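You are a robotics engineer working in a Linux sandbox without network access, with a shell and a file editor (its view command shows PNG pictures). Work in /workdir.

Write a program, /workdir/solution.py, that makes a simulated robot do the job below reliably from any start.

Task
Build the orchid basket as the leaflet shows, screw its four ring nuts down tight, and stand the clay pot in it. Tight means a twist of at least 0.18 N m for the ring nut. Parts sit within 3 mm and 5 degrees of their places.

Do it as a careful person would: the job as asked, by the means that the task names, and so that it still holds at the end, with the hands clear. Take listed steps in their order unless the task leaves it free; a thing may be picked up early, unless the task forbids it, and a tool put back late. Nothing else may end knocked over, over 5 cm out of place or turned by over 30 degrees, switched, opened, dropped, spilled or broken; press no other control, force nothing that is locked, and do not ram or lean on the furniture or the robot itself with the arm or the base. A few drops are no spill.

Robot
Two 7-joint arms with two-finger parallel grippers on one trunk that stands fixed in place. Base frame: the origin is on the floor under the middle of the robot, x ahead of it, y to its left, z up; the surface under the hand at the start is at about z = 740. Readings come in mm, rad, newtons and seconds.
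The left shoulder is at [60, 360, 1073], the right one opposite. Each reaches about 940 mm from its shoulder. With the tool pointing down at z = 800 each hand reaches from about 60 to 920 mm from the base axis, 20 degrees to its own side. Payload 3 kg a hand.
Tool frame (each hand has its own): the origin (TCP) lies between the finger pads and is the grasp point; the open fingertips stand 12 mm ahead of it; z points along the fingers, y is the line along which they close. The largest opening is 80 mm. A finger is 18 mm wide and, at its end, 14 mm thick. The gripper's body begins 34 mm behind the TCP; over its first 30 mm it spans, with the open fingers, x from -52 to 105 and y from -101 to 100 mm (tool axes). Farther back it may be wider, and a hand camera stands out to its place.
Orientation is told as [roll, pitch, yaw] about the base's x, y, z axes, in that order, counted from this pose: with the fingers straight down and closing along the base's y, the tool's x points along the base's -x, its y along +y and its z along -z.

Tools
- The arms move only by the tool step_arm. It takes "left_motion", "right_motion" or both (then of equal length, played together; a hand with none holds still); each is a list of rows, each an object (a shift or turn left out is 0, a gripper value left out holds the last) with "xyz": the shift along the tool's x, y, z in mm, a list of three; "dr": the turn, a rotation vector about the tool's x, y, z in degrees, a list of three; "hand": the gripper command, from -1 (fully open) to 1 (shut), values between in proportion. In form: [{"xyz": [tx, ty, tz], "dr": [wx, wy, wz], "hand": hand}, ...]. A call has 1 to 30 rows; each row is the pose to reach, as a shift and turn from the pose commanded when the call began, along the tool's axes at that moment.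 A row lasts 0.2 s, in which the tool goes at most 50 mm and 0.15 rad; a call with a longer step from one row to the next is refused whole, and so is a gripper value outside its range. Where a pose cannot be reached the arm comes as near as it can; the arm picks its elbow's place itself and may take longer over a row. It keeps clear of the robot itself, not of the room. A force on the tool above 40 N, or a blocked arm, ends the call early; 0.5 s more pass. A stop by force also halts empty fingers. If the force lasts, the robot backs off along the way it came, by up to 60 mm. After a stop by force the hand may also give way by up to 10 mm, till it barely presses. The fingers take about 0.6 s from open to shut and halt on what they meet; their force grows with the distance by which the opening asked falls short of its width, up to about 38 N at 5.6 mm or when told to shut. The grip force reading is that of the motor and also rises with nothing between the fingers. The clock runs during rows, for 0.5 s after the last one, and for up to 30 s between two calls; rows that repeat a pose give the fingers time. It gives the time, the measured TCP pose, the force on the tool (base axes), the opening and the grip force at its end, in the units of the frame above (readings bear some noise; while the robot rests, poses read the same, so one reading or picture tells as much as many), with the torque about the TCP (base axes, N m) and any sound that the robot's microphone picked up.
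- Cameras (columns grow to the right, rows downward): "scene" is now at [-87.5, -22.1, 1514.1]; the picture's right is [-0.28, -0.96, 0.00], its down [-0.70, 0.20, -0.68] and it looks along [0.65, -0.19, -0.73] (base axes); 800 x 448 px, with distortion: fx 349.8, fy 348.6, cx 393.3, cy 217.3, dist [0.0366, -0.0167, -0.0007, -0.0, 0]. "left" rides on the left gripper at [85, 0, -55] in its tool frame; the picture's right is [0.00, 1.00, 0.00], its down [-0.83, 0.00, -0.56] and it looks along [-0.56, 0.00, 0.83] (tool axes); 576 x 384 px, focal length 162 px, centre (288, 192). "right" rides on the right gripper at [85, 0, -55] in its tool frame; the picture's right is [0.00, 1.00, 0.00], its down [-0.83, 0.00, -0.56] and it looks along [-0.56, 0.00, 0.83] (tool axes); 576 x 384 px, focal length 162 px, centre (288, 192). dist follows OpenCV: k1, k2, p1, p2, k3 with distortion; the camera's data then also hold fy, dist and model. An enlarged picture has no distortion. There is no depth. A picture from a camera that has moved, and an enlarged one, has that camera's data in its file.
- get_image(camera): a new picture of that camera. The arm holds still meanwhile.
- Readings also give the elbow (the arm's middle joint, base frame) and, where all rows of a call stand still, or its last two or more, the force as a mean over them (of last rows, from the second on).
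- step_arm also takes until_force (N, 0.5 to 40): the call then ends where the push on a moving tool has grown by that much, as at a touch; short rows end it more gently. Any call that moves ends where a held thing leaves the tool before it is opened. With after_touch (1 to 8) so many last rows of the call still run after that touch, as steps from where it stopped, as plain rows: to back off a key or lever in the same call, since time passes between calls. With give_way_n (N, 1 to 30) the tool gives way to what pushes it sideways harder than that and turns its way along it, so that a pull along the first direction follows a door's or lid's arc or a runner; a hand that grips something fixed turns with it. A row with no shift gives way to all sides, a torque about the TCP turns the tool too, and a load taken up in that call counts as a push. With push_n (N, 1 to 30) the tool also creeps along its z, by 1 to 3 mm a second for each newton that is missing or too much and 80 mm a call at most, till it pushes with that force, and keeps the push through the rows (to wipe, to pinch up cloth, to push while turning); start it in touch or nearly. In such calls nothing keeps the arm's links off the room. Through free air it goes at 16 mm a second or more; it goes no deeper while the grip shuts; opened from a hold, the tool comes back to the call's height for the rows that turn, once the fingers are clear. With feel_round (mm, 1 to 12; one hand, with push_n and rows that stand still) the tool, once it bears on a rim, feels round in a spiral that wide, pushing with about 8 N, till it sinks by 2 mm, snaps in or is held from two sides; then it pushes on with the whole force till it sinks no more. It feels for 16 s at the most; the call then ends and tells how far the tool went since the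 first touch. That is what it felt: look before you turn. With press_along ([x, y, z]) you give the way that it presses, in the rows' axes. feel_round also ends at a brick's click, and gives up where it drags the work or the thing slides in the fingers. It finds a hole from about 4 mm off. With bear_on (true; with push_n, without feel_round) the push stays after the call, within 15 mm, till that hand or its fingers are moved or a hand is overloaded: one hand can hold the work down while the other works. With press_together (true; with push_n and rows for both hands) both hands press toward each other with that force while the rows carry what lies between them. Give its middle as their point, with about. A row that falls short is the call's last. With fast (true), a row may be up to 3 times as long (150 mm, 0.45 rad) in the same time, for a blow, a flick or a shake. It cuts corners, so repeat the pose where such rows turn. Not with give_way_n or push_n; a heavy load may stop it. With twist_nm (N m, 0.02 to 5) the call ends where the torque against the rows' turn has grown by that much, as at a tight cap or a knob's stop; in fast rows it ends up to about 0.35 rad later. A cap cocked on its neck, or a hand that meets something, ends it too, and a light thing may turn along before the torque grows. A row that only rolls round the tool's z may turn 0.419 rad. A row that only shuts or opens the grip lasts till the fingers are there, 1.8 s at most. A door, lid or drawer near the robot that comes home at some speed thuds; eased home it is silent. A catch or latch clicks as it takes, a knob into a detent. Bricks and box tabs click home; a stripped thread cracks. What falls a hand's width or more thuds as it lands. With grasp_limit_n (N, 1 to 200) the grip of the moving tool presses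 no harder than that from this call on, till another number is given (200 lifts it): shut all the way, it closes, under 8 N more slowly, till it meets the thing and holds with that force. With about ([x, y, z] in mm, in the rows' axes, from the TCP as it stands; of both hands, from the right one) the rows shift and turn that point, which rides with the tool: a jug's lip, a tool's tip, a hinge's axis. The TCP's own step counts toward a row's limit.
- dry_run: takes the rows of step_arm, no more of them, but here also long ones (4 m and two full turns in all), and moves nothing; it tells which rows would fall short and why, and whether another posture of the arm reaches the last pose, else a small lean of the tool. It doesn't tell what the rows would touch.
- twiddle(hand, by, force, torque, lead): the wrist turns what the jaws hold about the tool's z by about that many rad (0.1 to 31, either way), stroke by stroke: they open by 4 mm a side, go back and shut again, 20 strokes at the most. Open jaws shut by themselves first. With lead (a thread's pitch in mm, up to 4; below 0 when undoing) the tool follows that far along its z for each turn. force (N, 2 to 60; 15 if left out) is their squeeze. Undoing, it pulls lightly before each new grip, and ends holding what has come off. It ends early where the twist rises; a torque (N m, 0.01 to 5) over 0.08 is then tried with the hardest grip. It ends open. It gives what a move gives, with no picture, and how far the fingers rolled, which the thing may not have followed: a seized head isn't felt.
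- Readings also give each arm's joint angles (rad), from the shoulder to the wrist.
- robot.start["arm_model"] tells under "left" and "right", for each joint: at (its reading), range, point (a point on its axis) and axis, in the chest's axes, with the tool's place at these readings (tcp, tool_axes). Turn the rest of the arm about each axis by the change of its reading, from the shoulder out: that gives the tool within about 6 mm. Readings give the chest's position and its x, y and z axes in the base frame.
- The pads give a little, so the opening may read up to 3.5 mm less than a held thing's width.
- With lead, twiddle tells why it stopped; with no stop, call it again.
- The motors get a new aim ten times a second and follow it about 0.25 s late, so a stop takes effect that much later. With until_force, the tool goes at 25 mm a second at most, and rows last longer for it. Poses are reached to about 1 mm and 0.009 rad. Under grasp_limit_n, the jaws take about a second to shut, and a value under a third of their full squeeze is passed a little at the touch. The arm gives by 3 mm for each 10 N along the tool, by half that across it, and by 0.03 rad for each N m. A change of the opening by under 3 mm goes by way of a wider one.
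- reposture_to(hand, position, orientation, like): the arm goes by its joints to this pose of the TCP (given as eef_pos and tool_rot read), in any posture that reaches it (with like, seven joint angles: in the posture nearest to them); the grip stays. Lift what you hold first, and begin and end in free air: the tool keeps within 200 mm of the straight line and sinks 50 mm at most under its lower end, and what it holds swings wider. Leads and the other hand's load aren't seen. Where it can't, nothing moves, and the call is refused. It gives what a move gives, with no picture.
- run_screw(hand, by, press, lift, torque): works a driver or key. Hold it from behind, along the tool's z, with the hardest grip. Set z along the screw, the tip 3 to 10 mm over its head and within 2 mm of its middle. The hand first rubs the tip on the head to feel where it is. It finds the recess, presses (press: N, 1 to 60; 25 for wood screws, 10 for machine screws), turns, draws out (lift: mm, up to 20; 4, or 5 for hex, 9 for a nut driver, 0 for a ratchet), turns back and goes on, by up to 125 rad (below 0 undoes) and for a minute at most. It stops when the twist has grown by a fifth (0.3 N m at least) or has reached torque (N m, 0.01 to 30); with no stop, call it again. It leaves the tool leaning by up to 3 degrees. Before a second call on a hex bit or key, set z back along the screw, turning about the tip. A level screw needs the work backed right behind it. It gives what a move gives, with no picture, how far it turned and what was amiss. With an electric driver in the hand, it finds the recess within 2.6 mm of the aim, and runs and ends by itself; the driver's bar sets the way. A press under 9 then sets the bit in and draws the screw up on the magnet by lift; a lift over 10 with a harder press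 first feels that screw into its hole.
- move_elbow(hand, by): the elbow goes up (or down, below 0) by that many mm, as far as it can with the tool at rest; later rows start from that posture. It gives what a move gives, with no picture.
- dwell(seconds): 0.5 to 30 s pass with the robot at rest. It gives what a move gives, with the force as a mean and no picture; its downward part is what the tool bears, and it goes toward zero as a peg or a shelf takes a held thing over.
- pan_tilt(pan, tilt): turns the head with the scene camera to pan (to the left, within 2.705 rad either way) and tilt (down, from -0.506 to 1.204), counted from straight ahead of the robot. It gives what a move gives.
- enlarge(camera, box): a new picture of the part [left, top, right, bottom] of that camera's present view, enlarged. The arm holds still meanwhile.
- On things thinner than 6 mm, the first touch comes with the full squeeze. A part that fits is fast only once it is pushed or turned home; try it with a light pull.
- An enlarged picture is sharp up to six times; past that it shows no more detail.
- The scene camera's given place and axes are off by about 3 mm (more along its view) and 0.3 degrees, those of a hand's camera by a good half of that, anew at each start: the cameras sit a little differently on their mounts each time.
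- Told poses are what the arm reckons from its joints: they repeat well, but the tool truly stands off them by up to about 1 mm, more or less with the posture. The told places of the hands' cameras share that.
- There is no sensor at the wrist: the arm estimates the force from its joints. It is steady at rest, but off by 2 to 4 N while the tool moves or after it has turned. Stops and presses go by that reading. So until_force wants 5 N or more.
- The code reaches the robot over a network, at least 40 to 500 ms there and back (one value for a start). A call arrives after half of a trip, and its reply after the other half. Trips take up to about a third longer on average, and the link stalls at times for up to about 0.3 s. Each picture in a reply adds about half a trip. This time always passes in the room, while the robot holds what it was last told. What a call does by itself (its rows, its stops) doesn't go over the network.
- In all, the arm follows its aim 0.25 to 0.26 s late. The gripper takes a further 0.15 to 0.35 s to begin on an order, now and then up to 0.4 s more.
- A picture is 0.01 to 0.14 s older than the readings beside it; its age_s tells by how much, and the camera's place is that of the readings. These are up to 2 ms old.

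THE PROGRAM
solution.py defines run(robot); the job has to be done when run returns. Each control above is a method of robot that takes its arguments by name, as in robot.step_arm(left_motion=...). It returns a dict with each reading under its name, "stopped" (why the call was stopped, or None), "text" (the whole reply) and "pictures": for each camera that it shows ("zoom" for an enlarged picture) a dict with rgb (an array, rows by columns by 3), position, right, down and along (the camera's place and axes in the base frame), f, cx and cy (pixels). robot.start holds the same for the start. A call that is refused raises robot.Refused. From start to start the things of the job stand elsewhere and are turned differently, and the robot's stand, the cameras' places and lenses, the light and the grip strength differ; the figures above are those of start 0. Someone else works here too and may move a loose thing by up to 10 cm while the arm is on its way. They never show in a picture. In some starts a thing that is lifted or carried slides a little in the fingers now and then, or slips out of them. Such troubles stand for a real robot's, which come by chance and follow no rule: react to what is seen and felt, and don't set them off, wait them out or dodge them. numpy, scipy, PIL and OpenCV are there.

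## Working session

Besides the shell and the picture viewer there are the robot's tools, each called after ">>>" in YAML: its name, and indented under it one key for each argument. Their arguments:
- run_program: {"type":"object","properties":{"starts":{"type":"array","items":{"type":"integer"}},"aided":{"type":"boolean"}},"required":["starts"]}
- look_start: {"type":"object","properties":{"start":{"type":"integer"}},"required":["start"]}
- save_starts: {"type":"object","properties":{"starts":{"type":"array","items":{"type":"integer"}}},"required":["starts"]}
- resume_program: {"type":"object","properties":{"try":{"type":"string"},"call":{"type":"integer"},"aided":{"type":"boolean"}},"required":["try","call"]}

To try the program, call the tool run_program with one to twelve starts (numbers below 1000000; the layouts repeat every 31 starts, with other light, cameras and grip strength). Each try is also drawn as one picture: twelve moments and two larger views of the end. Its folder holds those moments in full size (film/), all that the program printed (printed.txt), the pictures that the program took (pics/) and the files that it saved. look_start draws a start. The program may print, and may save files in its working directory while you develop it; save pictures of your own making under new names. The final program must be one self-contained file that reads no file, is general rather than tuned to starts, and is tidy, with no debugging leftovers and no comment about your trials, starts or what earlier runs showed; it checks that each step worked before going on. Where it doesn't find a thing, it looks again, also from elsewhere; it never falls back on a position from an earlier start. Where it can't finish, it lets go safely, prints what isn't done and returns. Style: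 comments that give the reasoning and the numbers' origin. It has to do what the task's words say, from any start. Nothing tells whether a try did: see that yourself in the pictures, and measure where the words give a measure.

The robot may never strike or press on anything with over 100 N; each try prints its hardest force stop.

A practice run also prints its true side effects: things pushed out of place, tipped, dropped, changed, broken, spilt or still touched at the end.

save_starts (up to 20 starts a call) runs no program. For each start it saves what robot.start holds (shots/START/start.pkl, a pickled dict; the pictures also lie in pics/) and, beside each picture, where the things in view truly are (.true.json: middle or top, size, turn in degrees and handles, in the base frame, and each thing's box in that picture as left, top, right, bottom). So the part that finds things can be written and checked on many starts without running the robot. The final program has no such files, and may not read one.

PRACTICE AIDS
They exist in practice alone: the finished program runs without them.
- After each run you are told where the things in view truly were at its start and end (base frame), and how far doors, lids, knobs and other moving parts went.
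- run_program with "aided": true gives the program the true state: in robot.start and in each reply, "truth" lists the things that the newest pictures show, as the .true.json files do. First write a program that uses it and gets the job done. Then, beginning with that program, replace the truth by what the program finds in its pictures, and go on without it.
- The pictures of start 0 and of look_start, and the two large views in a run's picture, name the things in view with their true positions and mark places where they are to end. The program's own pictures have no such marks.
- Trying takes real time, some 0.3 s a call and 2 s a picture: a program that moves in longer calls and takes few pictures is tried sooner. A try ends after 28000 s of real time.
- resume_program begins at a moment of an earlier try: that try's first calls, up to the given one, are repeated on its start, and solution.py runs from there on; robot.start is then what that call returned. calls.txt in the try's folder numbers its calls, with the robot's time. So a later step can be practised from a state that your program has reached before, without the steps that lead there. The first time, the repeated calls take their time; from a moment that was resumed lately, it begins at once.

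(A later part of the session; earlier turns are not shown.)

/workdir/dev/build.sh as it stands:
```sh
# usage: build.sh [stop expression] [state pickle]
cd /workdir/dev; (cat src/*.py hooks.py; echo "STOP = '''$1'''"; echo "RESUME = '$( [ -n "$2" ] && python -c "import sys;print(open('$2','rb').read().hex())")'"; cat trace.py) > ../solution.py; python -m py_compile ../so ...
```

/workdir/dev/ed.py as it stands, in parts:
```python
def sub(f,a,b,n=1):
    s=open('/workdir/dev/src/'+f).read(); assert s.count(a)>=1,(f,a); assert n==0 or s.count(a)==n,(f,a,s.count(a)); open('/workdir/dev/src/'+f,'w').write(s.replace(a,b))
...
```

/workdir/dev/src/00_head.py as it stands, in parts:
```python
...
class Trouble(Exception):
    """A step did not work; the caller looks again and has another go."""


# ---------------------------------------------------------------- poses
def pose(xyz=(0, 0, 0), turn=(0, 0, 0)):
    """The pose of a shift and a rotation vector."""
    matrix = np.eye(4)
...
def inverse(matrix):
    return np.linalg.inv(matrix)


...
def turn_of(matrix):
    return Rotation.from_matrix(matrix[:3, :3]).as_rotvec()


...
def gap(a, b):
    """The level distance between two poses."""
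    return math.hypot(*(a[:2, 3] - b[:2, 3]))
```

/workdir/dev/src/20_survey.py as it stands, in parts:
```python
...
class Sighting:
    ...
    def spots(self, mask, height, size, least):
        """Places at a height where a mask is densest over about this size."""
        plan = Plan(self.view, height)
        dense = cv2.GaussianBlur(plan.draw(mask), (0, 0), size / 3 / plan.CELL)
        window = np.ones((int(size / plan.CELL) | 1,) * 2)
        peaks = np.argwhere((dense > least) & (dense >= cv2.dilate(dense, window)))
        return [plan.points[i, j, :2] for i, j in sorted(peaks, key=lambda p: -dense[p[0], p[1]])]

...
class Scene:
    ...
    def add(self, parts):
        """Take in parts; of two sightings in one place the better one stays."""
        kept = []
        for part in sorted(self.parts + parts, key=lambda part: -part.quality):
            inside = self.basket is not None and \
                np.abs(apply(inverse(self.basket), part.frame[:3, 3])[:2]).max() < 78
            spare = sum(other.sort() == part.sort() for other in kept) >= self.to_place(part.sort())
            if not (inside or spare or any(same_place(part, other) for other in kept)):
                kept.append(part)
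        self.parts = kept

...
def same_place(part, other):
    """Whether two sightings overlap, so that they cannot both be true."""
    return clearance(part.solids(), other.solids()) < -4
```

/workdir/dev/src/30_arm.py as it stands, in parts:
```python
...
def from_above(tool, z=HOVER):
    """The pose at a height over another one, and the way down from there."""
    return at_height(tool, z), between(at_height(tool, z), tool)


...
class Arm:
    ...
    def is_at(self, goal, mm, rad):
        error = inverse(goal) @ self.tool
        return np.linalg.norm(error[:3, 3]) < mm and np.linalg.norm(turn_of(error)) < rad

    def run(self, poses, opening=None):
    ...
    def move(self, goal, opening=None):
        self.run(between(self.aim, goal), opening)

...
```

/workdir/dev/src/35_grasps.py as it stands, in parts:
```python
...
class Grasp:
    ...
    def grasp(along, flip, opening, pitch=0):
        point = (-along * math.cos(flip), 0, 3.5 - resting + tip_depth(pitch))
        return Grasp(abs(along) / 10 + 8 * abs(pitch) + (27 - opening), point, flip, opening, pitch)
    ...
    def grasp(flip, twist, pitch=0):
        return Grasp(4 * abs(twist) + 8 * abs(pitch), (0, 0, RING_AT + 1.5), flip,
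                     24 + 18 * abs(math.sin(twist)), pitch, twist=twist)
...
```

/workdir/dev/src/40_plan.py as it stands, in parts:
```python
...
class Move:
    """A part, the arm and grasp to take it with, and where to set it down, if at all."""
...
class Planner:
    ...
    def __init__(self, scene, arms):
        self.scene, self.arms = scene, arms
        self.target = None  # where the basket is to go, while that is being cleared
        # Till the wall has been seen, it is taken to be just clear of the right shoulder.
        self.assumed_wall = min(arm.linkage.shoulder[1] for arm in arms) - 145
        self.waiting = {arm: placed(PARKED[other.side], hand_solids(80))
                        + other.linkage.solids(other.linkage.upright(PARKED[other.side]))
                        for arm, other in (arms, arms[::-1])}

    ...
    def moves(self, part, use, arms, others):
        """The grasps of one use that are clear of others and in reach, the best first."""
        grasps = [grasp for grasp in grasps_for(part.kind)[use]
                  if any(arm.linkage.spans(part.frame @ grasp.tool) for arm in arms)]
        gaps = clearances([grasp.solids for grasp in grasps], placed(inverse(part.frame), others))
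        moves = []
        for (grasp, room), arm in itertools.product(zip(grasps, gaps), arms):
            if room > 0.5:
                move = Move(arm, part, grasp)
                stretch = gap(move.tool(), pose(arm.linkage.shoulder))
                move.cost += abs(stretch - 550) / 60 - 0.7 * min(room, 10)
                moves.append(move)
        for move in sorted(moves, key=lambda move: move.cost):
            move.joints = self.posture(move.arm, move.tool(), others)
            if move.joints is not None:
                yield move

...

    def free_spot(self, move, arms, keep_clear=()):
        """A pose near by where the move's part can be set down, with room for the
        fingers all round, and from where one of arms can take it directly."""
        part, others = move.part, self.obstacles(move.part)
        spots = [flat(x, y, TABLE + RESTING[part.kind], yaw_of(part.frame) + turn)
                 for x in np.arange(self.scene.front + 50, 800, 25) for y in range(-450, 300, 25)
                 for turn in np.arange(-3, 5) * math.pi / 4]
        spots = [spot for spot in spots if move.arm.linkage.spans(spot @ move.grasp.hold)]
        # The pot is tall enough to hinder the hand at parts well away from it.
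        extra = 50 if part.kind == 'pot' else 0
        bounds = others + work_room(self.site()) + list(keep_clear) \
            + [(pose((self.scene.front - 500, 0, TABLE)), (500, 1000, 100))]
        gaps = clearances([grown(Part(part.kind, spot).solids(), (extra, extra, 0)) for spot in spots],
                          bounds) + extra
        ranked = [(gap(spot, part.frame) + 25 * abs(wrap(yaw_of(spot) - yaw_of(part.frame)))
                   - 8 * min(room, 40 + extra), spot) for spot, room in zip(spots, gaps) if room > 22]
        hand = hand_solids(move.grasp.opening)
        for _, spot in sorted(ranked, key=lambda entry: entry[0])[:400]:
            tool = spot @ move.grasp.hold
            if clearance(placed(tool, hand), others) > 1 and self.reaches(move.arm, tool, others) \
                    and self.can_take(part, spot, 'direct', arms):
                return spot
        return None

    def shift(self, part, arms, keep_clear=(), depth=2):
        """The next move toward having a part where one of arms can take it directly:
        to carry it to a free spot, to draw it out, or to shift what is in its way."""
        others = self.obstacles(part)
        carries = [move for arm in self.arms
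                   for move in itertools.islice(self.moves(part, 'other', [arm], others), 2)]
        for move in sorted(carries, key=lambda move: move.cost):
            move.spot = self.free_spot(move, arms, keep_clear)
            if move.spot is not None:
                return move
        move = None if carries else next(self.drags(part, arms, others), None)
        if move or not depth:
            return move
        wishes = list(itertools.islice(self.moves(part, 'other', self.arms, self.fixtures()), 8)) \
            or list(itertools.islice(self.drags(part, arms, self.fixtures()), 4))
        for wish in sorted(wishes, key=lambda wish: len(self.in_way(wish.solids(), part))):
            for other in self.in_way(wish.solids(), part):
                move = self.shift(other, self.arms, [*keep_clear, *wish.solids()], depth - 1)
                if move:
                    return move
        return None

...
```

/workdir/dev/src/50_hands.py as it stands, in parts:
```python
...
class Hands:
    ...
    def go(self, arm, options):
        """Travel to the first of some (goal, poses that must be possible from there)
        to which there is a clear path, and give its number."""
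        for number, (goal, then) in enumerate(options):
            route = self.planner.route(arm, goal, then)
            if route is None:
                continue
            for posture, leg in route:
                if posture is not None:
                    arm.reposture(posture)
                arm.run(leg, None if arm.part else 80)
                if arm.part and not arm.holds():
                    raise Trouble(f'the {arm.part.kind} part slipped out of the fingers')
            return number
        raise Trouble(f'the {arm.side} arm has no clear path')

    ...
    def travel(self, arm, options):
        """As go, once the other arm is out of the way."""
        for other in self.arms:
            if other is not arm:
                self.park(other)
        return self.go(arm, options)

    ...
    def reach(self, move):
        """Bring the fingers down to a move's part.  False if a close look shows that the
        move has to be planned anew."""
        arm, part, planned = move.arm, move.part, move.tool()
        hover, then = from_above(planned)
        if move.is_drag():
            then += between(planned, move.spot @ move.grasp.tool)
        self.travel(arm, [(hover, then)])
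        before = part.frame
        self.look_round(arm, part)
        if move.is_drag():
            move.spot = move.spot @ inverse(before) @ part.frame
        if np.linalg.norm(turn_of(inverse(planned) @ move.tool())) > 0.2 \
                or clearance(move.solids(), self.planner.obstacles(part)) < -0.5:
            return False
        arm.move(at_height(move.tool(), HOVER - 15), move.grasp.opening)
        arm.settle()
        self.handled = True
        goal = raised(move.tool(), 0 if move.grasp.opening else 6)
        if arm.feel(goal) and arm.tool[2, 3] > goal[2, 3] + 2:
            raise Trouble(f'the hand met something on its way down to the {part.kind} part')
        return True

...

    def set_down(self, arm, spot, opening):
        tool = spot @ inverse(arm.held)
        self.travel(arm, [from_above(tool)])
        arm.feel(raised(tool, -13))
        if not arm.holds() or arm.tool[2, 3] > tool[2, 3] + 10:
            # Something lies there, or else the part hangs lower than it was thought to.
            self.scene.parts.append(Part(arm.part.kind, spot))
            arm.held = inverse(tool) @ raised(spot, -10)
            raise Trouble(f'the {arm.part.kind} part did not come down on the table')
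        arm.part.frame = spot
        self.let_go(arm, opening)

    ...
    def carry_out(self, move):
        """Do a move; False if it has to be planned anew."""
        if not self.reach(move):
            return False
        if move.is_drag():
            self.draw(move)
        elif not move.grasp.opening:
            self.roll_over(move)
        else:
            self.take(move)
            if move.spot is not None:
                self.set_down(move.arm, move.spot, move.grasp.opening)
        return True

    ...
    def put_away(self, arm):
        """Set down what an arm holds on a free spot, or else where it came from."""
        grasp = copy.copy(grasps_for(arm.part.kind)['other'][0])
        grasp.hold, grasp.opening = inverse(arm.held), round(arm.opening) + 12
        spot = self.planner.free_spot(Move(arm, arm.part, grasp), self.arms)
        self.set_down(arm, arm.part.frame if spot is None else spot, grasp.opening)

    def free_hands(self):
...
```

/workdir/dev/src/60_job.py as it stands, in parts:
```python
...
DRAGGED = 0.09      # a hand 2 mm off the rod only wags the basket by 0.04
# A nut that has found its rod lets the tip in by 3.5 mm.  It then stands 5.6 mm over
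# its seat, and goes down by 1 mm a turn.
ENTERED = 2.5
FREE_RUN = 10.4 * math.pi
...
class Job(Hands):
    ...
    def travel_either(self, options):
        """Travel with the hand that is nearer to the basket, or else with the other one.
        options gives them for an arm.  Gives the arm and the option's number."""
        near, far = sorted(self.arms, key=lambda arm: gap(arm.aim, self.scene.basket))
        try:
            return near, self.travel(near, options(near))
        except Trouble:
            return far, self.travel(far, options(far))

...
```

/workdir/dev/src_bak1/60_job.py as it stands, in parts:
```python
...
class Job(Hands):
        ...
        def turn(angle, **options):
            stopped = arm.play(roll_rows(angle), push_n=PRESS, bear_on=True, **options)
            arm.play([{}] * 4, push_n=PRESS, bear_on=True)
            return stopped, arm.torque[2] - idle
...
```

```bash
cd /workdir/runs; sed -n '1,22p' 030_start114/log.txt | cut -c1-200; grep -E "^(2[2-9]|3[0-9]) " 030_start114/calls.log | cut -c1-170
```

```text
mode nut set() {0, 2}
0 survey 
10    survey True {'dark': 6, 'pale': 4, 'nut': 4, 'pot': 1}[] TRUE []
10 site_basket t=15.2 real 34
10 carry_out l pale [ 444.  -114.6   86.6] o27 tilt 0 [ 356.8 -150.    86.6]
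12    look_round d[ 1.2 -2.7  0. ] dyaw 0.6 tilt 0 q 0.79
22 carry_out l nut [533.9  12.4  11.1] o24 tilt 0 [506.8 125.  -33.9]
24    look_round d[  1.4   1.9 -21. ] dyaw 0.9 tilt 0 q 0.67
32 !! carry_out Trouble('the nut part did not come down on the table') q 0.67 [536.4  13.9 740.    0.   -0.    5.9]
32 recover t=74.4 real 105
38 survey 
48    survey True {'dark': 6, 'pale': 4, 'nut': 4, 'pot': 1}[] TRUE []
48 site_basket t=102.2 real 149
48 carry_out r floor [ 647.9 -124.9   88. ] o24 tilt 0 [505. -30.  88.]
51    look_round d[ -0.4   0.2 -52. ] dyaw 0.1 tilt 0 q 0.66
61 calibrate t=135.9 real 185
64    look_at_basket q 0.74 d[ -2.8  -2.8 -51.5] dyaw -0.2 tilt 0
66    look_at_basket q 0.71 d[  0.9   1.2 -51.3] dyaw -0.2 tilt 0
66    calibrate [None, array([-2. ,  1.9, -0.7])]
66 calibrate t=149.3 real 202
69    look_at_basket q 0.74 d[  0.8   1.1 -54.3] dyaw -0.1 tilt 0
71    look_at_basket q 0.74 d[ -0.6  -0.7 -54.5] dyaw -0.1 tilt 0
22 51.9 step l 3  [ 356.6 -150.   890.2] [  0.3  -0.2 -93.7] o 27.1 F [-2.6  1.9 -1.8] Tz -0.14  
23 55.6 step l 13  [534.2  12.4 890.3] [-0.1  0.2 11.3] o 80.1 F [-2.8 -2.8  0.8] Tz -0.35  
24 enlarge l [162, 62, 414, 230]
25 57.7 step l 1  [536.7  14.  875.4] [-0.1  0.1  5.9] o 24.4 F [-1.  -1.9  1.1] Tz -0.18  
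26 58.6 step l 1  [536.7  13.9 874.2] [-0.1  0.1  5.9] o 24.4 F [-1.5 -1.3  1.6] Tz -0.09  
27 63.6 step l 3 {'un': 8.0} [537.2  13.7 766.9] [-0.1  0.1  5.9] o 24.4 F [ 0.4 -0.2 -0.3] Tz -0.1  
28 65.0 step l 1  [537.1  13.6 767. ] [0.3 0.  5.9] o 5.3 F [0.6 0.2 0.2] Tz -0.11  
29 66.2 step l 3  [536.4  13.9 889.9] [ 0.1 -0.4  5.9] o 4.8 F [ 0.5  1.1 -0.4] Tz -0.07  
30 68.0 step l 5  [506.7 125.7 889.9] [  0.   -0.1 -34. ] o 4.8 F [-0.6  0.9  0. ] Tz -0.04  
31 73.3 step l 4 {'un': 8.0} [507.5 124.9 786.6] [  0.1  -0.1 -33.9] o 4.8 F [ 0.7 -0.2 -0.3] Tz -0.2 stopped in row 4 (left hand): the force on the tool changed by as mu
32 74.4 step l 1 {'un': 8.0} [507.7 125.  786.4] [  0.1  -0.1 -33.9] o 5.1 F [ 0.7 -0.4  0. ] Tz 0.01 stopped in row 1 (left hand): the force on the tool changed by as mu
33 75.8 step l 3  [506.9 125.3 889.6] [  0.1  -0.1 -33.9] o 5.1 F [-0.7  2.6 -1.1] Tz 0.02  
34 77.7 step l 5  [607.5 249.6 890.8] [-0.2  0.   5.9] o 5.1 F [0.2 0.1 0.4] Tz 0.08  
35 82.9 step l 3 {'un': 8.0} [608.4 249.9 786.4] [-0.1  0.   5.8] o 5.1 F [-0.4 -0.3 -0.4] Tz 0.05 stopped in row 3 (left hand): the force on the tool changed by as much 
36 84.0 step l 1 {'un': 8.0} [608.4 249.8 786.3] [-0.1  0.   5.7] o 5.1 F [0.9 0.5 0.4] Tz -0.05 stopped in row 1 (left hand): the force on the tool changed by as much as
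37 85.7 step l 1  [607.8 250.  786.1] [-0.1  0.   5.7] o 16.9 F [ 1.3  0.8 -0.2] Tz -0.08  
38 87.0 step l 3  [607.4 249.4 889.4] [-0.1  0.   5.7] o 16.9 F [-0.6  0.1 -0.8] Tz -0.18  
39 90.0 step l 8  [ 381.5  449.7 1050. ] [ 0.2 -0.2  0. ] o 80.1 F [ 0.6 -2.1  0.1] Tz -0.19  
```

```bash
cd /workdir/runs; grep -h "enter" 030_*/log.txt | cut -c1-150 | head -50
```

```text
450    enter True [0. 0. 0.] held [-0.9 -0.1 26.6] foot [ 0.9  0.2 -2.7]
477    enter True [2.5 0.7 0. ] held [-0.1  0.7 26.5] foot [ 1.4 -4.8 -3. ]
501    enter True [0. 0. 0.] held [ 1.1  0.4 25.7] foot [ 0.4  0.  -2.5]
558    enter True [0. 0. 0.] held [-1.2  0.4 26.5] foot [-0.  -0.1 -2.9]
332    enter True [0. 0. 0.] held [ 1.3  0.8 26.4] foot [ 1.6 -1.3 -2.9]
369    enter True [1.2 2.3 0. ] held [ 0.3  0.8 26.3] foot [-2.8  0.1 -2.8]
444    enter True [0. 0. 0.] held [ 1.5  0.1 26.5] foot [ 0.7  0.8 -2.9]
345    enter True [ 0. -0.  0.] held [ 0.4  0.1 26.8] foot [-3.3 -2.4 -2.8]
371    enter True [ 1.9 -1.8  0. ] held [-0.3  0.7 27. ] foot [ 5.4  0.8 -3.1]
334    enter True [ 0. -0.  0.] held [ 0.5 -1.3 26.6] foot [-0.5 -0.4 -2.6]
388    enter False [ 0.1 -2.6  0. ] held [ 1.7 -0.5 25.8] foot [ 0.1 -1.7 -2.3]
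400    enter True [ 0.1 -2.6  0. ] held [ 1.4 -1.3 26.1] foot [-1.9 -0.3 -2.8]
469    enter True [ 0. -0.  0.] held [ 0.2 -1.3 26.9] foot [-0.2  0.1 -3.3]
521    enter True [ 0. -0.  0.] held [-0.8 -0.2 26.5] foot [-0.2  0.2 -2.9]
367    enter True [-0. -0.  0.] held [-0.4  0.3 26.4] foot [ 0.3 -0.5 -2.6]
396    enter True [-0.6 -2.5  0. ] held [ 0.5 -0.5 25.6] foot [ 0.1 -2.1 -2.6]
486    enter True [-0. -0.  0.] held [ 1.1 -0.9 27. ] foot [-3.7  1.2 -3.2]
344    enter True [0. 0. 0.] held [-0.4 -0.3 26.7] foot [ 0.2 -0.6 -2.8]
376    enter True [2.6 0.3 0. ] held [ 1.3 -1.  26.4] foot [-0.8  0.7 -2.9]
457    enter True [0. 0. 0.] held [ 1.6 -1.3 26.1] foot [-0.2 -0.5 -2.5]
519    enter True [0. 0. 0.] held [ 0.7 -0.1 26.3] foot [ 0.8  0.6 -2.7]
340    enter True [ 0. -0.  0.] held [ 1.5 -1.1 26.2] foot [ 0.1  0.5 -3. ]
370    enter True [ 2.4 -0.9  0. ] held [ 2.8  0.3 26.4] foot [-0.6 -4.2 -2.8]
395    enter True [ 0. -0.  0.] held [ 1.5 -0.3 26.5] foot [ 0.7 -0.5 -2.9]
443    enter True [ 0. -0.  0.] held [ 0.8  0.  26.8] foot [ 0.4  0.3 -2.7]
344    enter True [0. 0. 0.] held [-0.4  0.7 26.8] foot [ 0.1  0.8 -3.1]
369    enter True [2.6 0.4 0. ] held [ 1.   0.7 26.9] foot [ 2.9 -4.6 -3. ]
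437    enter True [0. 0. 0.] held [-1.3  1.1 25.3] foot [ 0.8 -0.  -2.6]
330    enter True [0. 0. 0.] held [ 0.6 -0.2 26. ] foot [-0.  -0.4 -2.9]
359    enter True [0.1 2.6 0. ] held [-0.2  0.3 27.1] foot [-0.9  3.1 -3.3]
457    enter True [0. 0. 0.] held [-1.6  0.6 26.7] foot [ 0.3 -0.2 -3.2]
525    enter True [0. 0. 0.] held [ 2.1 -0.2 25.7] foot [-0.1 -0.  -2.8]
```

```bash
cd /workdir/dev; cp -r src src_bak4; cat ed.py; cat fake.py; cat hooks.py
```

```text
def sub(f,a,b,n=1):
    s=open('/workdir/dev/src/'+f).read(); assert s.count(a)>=1,(f,a); assert n==0 or s.count(a)==n,(f,a,s.count(a)); open('/workdir/dev/src/'+f,'w').write(s.replace(a,b))
def span(f,a,b,new):
    s=open('/workdir/dev/src/'+f).read(); i=s.index(a); j=s.index(b,i) if b else len(s); open('/workdir/dev/src/'+f,'w').write(s[:i]+new+s[j:])
"""The job's own code on an ideal robot with ideal eyes: finds slips of the pen and planning failures."""
import sys, pickle, time, traceback, glob
src = ''.join(open(f).read() for f in sorted(glob.glob('/workdir/dev/src/*.py')))
exec(compile(src, 'src', 'exec'))
def load(p): return pickle.load(open(p, 'rb'))
class Refused(Exception): pass
import inspect, textwrap
exec(textwrap.dedent(src[src.index('    def step(self, joints, goal)'):src.index('    def follow(self')]).replace('> 0.75', '> 0.6').replace('> 0.15 else', '> 0.05 else').replace('def step', 'def loose_step'))
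def loose_follow(L, q, poses):
    out = []
    for g in poses:
        q = loose_step(L, q, g)
        if q is None: return None
        out.append(q)
    return out
class Fake:
    Refused = Refused
    def __init__(s, l):
        s.start = load(f'/workdir/shots/{l}/start.pkl'); s.state = dict(s.start); s.n = 0; s.t = 0; s.cmd = {}; s.log = []
    def put(s, side, T, q):
        s.state[side + '_eef_pos'] = T[:3, 3].tolist(); s.state[side + '_tool_rot'] = Rotation.from_matrix((T @ DOWN)[:3, :3]).as_euler('xyz').tolist(); s.state[side + '_joint angles'] = list(q); s.cmd[side] = T
    def step_arm(s, left_motion=None, right_motion=None, **k):
        side = 'left' if left_motion else 'right'; rows = left_motion or right_motion; arm = next(a for a in s.job.arms if a.side == side)
        assert 1 <= len(rows) <= 30
        T0 = s.cmd.get(side, arm.tool); poses = [T0 @ pose(r.get('xyz', (0, 0, 0)), np.radians(r.get('dr', (0, 0, 0)))) for r in rows]
        for a, b in zip([T0] + poses, poses):
            d = inverse(a) @ b; t = turn_of(d); assert np.linalg.norm(d[:3, 3]) <= 50
            assert np.linalg.norm(t) <= .15 or (np.linalg.norm(t) <= .419 and np.linalg.norm(d[:3, 3]) < .01 and np.linalg.norm(t[:2]) < 1e-3), t
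        if traceback.extract_stack()[-5].name == 'set_down' and 'until_force' in k: poses = poses[:-1] + [raised(poses[-1], 13)]
        if k.get('until_force') == 6: poses = [raised(poses[-1], 7 if poses[-1][2, 3] > 864.7 else 4.5)]
        arm.linkage.limits += (-.13, .13); q = loose_follow(arm.linkage, arm.joints, poses); arm.linkage.limits -= (-.13, .13)
        if q is None: raise Refused(f'cannot follow {side[0]} {arm.joints.round(2)} {T0[:3,3].round()} {poses[-1][:3,3].round()} {traceback.extract_stack()[-5].name} {traceback.extract_stack()[-4].name} {traceback.extract_stack()[-3].name}')
        s.put(side, poses[-1], q[-1]); s.n += 1; s.t += .2 * len(rows) + .6
        for r in rows:
            if 'hand' in r:
                assert -1 <= r['hand'] <= 1
                s.state[side + '_opening'] = max(40 * (1 - r['hand']), s.width if r['hand'] == 1 else 0)
        s.state[side + '_ft_force'] = [0, 0, 22 if poses[-1][2, 3] < 860 else 0]
        if s.job.turned and s.state[side + '_opening'] == 5.8 and any(abs(poses[-1][:3, 3] - s.job.rod_tip(r))[:2].max() < 3 and t > 11 * math.pi for r, t in s.job.turned.items()): s.state[side + '_opening'] = 7.5
        return dict(s.state, stopped='touch' if k.get('until_force') and s.touch or k.get('until_force') == 6 else None)
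    def reposture_to(s, hand, position, orientation, like):
        s.state[hand + '_joint angles'] = like; s.n += 1; s.t += 2; return dict(s.state, stopped=None)
class V:
    eye = np.array([0, 0, 2000.])
    def __init__(s): s.screens = [0, 0]
    def shows(s, p): return np.zeros(3)
import os; FALL = os.environ.get('FALL')
def one(l):
    R = Fake(l); R.width = 5.8; R.touch = False; J = Job(R); R.job = J; out = []
    d = load(f'/workdir/v/sc{l}.pkl')
    def survey(self):
        if self.scene.basket is None: self.scene.__dict__.update(d); self.scene.parts = [Part(k, f) for k, f in self.scene.parts]
    Hands.survey = survey; Arm.look_at = lambda *a: V(); Hands.look_round = lambda *a: None; Hands.find_held = lambda *a: None
    G = globals(); n = [0]
    def ffit(view, shape, frame, span):
        if shape is SHAPES['pot'] and not n[0]: n[0] = 1; return pose((3, 0, 0)) @ frame, .8
        if shape is SLAT_OVER_WOOD and len(J.scene.slats) in (1, 6): return frame, .3
        return frame, .8
    G['fit'] = ffit; G['fit_nut'] = lambda v, f, *a: (f @ flat(0, 0, 0, np.random.rand() * 3), .8)
    take, draw, press = Hands.take, Hands.draw, Job.press_slat
    def take2(self, m):
        R.width = 17 if m.part.is_slat() else 30 if m.part.kind == 'fallen nut' else 5.8; out.append(m.part.kind.replace('fallen ', 'F')[:2] + m.arm.side[0] + ('' if m.spot is None else '*')); take(self, m); 
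    def draw2(self, m):
        R.touch = True; out.append('DRAG')
        try: draw(self, m)
        finally: R.touch = False
    J.take = lambda m: take2(J, m); J.draw = lambda m: draw2(J, m); J.press_slat = lambda: press(J) * 0
    def roll2(m):
        R.touch = True; out.append('ROLL')
        try: Hands.roll_over(J, m)
        finally: R.touch = False
        m.part.kind = m.part.sort(); m.part.frame = m.part.frame @ pose((0, 17 * m.grasp.across, -1))
    def stand2(arm):
        p = arm.part; t = time.time(); Hands.stand_up(J, arm); out.append(f'STAND{arm.side[0]}{p.frame[:2, 3].round()}{time.time() - t:.0f}s')
    J.roll_over, J.stand_up = roll2, stand2
    fetch = J.fetch; rng = np.random.default_rng(l); done = set()
    def fetch2(kind):
        S = J.scene
        if FALL and kind != 'pot' and kind not in done and len(S.loose(kind)) == 1:
            done.add(kind); p = S.loose(kind)[0]; p.kind = FALLEN + kind
            while True:
                p.frame = flat(*(S.basket[:2, 3] + rng.uniform(-1, 1, 2) * (170 if kind == 'nut' else 230)), TABLE + RESTING[p.kind], rng.uniform(-3.14, 3.14))
                if clearance(p.solids(), J.planner.obstacles(p) + [basket_solid(S.basket)]) > 2 and p.frame[0, 3] > S.front + 30: break
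            out.append(f'<{kind} {clearance(p.solids(), [basket_solid(S.basket)]):.0f}>')
        return fetch(kind)
    J.fetch = fetch2
    G['print'] = lambda *a: out.append('[' + ' '.join(map(str, a))[:150] + ']')
    t = time.time()
    try: J.work()
    except Exception: out.append(traceback.format_exc())
    del G['print']
    b = J.scene.basket; room = clearance([(b @ flat(0, 0, 20, a), (150, 30, 20)) for a in np.arange(8) * math.pi / 8], J.planner.room())
    return f'{l} {b[:2, 3].round()} room {room:.0f} front {b[0, 3] - J.scene.front:.0f} calls {R.n} t {R.t:.0f} cpu {time.time() - t:.0f} ' + ' '.join(o for i, o in enumerate(out) if (len(o) != 3 or o[0] == 'F') and not (o[0] == '[' and o in out[:i]))
if __name__ == '__main__':
    import multiprocessing as mp
    with mp.Pool(2) as p:
        for r in p.imap(one, [int(a) for a in sys.argv[1:]] or range(31)): print(r, flush=True)


# ======== development hooks
import pickle, time, traceback
np.set_printoptions(precision=1, suppress=True, linewidth=200)
def log(*a):
    with open('log.txt', 'a') as f: print(*a, file=f)
def short(T): return np.r_[T[:3, 3], np.degrees(Rotation.from_matrix(T[:3, :3]).as_euler('xyz'))].round(1)
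class Spy:
    def __init__(s, robot):
        s.r, s.start, s.Refused, s.n, s.truth, s.last = robot, robot.start, robot.Refused, 0, robot.start.get('truth') or [], robot.start
        s.seen = {}
    def __getattr__(s, name):
        def call(**kw):
            s.n += 1
            r = getattr(s.r, name)(**kw)
            if r.get('truth'):
                s.truth = r['truth']
                if name == 'enlarge': s.seen.update({tuple(t['centre']): t for t in s.truth})
            side = 'left' if 'left_motion' in kw or kw.get('hand') == 'left' or kw.get('camera') == 'left' else 'right'
            if name == 'enlarge':
                l = s.last
                pic = dict(r['pictures']['zoom']); pic['rgb'] = None
                pickle.dump(dict(pic=pic, png=cv2.imencode('.png', r['pictures']['zoom']['rgb'])[1], truth=r.get('truth'), pos=l[side + '_eef_pos'], rot=l[side + '_tool_rot'], opening=l[side + '_opening']), open(f'p{s.n}.pkl', 'wb'))
                with open('calls.log', 'a') as f: print(s.n, 'enlarge', side[0], kw['box'], file=f)
                return r
            s.last = r
            extra = [l[:120] for l in r['text'].split('\n') if any(w in l for w in ('sound', 'hear', 'thud', 'crack', 'short'))] + ([r['text'][:500]] if 'feel_round' in kw else [])
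            with open('calls.log', 'a') as f:
                print(s.n, r.get('clock'), name[:4], side[0], len(kw.get(side + '_motion', ())), {k[:2]: v for k, v in kw.items() if k in ('until_force', 'push_n', 'twist_nm')} or '', np.array(r[side + '_eef_pos']), np.degrees(r[side + '_tool_rot']).round(1), 'o', r[side + '_opening'], 'F', np.array(r[side + '_ft_force']), 'Tz', r[side + '_ft_torque'][2], (r['stopped'] or '')[:150], extra or '', file=f)
            return r
        return call
```

```bash
cd /workdir/dev; export OMP_NUM_THREADS=1 OPENBLAS_NUM_THREADS=1; cat > e1.py <<'EOF'
from ed import *
sub('60_job.py', """# A nut that has found its rod lets the tip in by 3.5 mm.  It then stands 5.6 mm over
# its seat, and goes down by 1 mm a turn.
ENTERED = 2.5""", """# A nut that has found its rod lets the tip in by 2.3 to 3.3 mm.  It then stands 5.6 mm
# over its seat, and goes down by 1 mm a turn.
ENTERED = 1.8""")
sub('40_plan.py', '''    def free_spot(self, move, arms, keep_clear=()):
        """A pose near by where the move's part can be set down, with room for the
        fingers all round, and from where one of arms can take it directly."""''', '''    def free_spots(self, move, arms, keep_clear=()):
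        """Poses near by where the move's part can be set down, with room for the
        fingers all round, and from where one of arms can take it directly."""''')
sub('40_plan.py', """                return spot
        return None

    def shift""", """                yield spot

    def shift""")
sub('40_plan.py', "move.spot = self.free_spot(move, arms, keep_clear)", "move.spot = next(self.free_spots(move, arms, keep_clear), None)")
sub('50_hands.py', """    def set_down(self, arm, spot, opening):
        tool = spot @ inverse(arm.held)
        self.travel(arm, [from_above(tool)])
""", """    def set_down(self, arm, spots, opening):
        \"\"\"Set the part in the hand down on the first of these spots that can be got to.\"\"\"
        spot = spots[self.travel(arm, [from_above(spot @ inverse(arm.held)) for spot in spots])]
        tool = spot @ inverse(arm.held)
""")
sub('50_hands.py', "self.set_down(move.arm, move.spot, move.grasp.opening)", "self.set_down(move.arm, [move.spot], move.grasp.opening)")
sub('50_hands.py', """        spot = self.planner.free_spot(Move(arm, arm.part, grasp), self.arms)
        self.set_down(arm, arm.part.frame if spot is None else spot, grasp.opening)
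""", """        spots = self.planner.free_spots(Move(arm, arm.part, grasp), self.arms)
        self.set_down(arm, [*itertools.islice(spots, 12), arm.part.frame], grasp.opening)
""")
sub('20_survey.py', """            if not (inside or spare or any(same_place(part, other) for other in kept)):""", """            on_table = self.front is None or part.frame[0, 3] > self.front
            if on_table and not (inside or spare or any(same_place(part, other) for other in kept)):""")
EOF
python e1.py; time FALL=1 python fake.py 13 25 28 5 2>&1 | cut -c1-400
```

```text
13 [460.  45.] room 54 front 175 calls 352 t 620 cpu 30 dal* flr* par* <pale 60> ROLL <dark 60> ROLL <nut 26> DRAG [Trying again: the right arm has no clear path] [Not done: 4 nuts to screw tight, 1 pot to stand in the middle]
25 [445. -15.] room 60 front 163 calls 390 t 651 cpu 28 dal* flr* par* par* <pale 60> Fpr* ROLL par* <dark 60> ROLL nur* <nut 21> [Trying again: no fallen nut part is to be had] [Not done: 4 nuts to screw tight, 1 pot to stand in the middle]
28 [475. 120.] room 55 front 143 calls 343 t 593 cpu 6 nul* flr* dal* <pale 10> ROLL dal* <dark 60> ROLL <nut 10> [Trying again: no fallen nut part is to be had] [Not done: 4 nuts to screw tight, 1 pot to stand in the middle]
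5 [490.   0.] room 60 front 206 calls 610 t 944 cpu 11 dal* dal* flr* <pale 47> ROLL <dark 60> Fdl* ROLL dar* nul* <nut 55> DRAG Fnr* Fnr STANDr[ 459. -250.]1s [The basket is built.]
real	0m41.905s
user	1m14.391s
sys	0m0.569s
```

```bash
cd /workdir/dev; export OMP_NUM_THREADS=1 OPENBLAS_NUM_THREADS=1; cat > e1.py <<'EOF'
from ed import *
sub('20_survey.py', """            on_table = self.front is None or part.frame[0, 3] > self.front
            if on_table and not (inside or spare or any(same_place(part, other) for other in kept)):""", """            # The table's edge is a long brown strip too.
            edge = part.kind == 'fallen dark' and part.frame[0, 3] < self.front + 10
            if not (inside or spare or edge or any(same_place(part, other) for other in kept)):""")
sub('00_head.py', '''has another go."""
''', '''has another go."""


class NoPath(Trouble):
    """An arm cannot get to where it is wanted."""
''')
sub('50_hands.py', "raise Trouble(f'the {arm.side} arm has no clear path')", "raise NoPath(f'the {arm.side} arm has no clear path')")
sub('60_job.py', """        except Trouble:
            return far""", """        except NoPath:
            return far""")
sub('50_hands.py', """        self.travel(arm, [(hover, then)])
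        before = part.frame
""", """        try:
            self.travel(arm, [(hover, then)])
        except NoPath:
            self.planner.dead_ends.append(planned)
            return False
        before = part.frame
""")
sub('50_hands.py', """goal[2, 3] + 2:
            raise""", """goal[2, 3] + 2:
            self.planner.dead_ends.append(planned)
            raise""")
sub('40_plan.py', """while that is being cleared
""", """while that is being cleared
        self.dead_ends = []     # poses of the tool that could not be got to
""")
sub('40_plan.py', """        for move in sorted(moves, key=lambda move: move.cost):
            move.joints =""", """        for move in sorted(moves, key=lambda move: move.cost):
            if any(is_near(move.tool(), end, 8, 0.1) for end in self.dead_ends):
                continue
            move.joints =""")
sub('00_head.py', '''    return math.hypot(*(a[:2, 3] - b[:2, 3]))
''', '''    return math.hypot(*(a[:2, 3] - b[:2, 3]))


def is_near(a, b, mm, rad):
    error = inverse(a) @ b
    return np.linalg.norm(error[:3, 3]) < mm and np.linalg.norm(turn_of(error)) < rad
''')
sub('30_arm.py', """        error = inverse(goal) @ self.tool
        return np.linalg.norm(error[:3, 3]) < mm and np.linalg.norm(turn_of(error)) < rad
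""", """        return is_near(goal, self.tool, mm, rad)
""")
EOF
python e1.py; grep -n "is_at" src/*.py | wc -l; time FALL=1 python fake.py 13 5 2>&1 | cut -c1-400
```

```text
6
13 [460.  45.] room 54 front 175 calls 553 t 891 cpu 19 dal* flr* par* <pale 60> ROLL <dark 60> ROLL <nut 26> DRAG Fnl* Fnl STANDl[360. 200.]5s [The basket is built.]
5 [490.   0.] room 60 front 206 calls 598 t 941 cpu 14 dal* dal* flr* <pale 47> ROLL <dark 60> Fdl* ROLL dar* nul* <nut 55> DRAG Fnr* Fnr STANDr[ 459. -250.]1s [The basket is built.]
real	0m19.385s
user	0m32.803s
sys	0m0.227s
```

```bash
cd /workdir/dev; export OMP_NUM_THREADS=1 OPENBLAS_NUM_THREADS=1; sh build.sh; tail -3 ../solution.py; grep -c "fault injection" ../solution.py
```

```text
        job.next_step = lambda: None if eval(STOP, {'job': job, 'n': STATE['spy'].n, 'S': job.scene}) else nxt()
    job.work()
    log('end real', round(time.time() - STATE['t0']))
0
```

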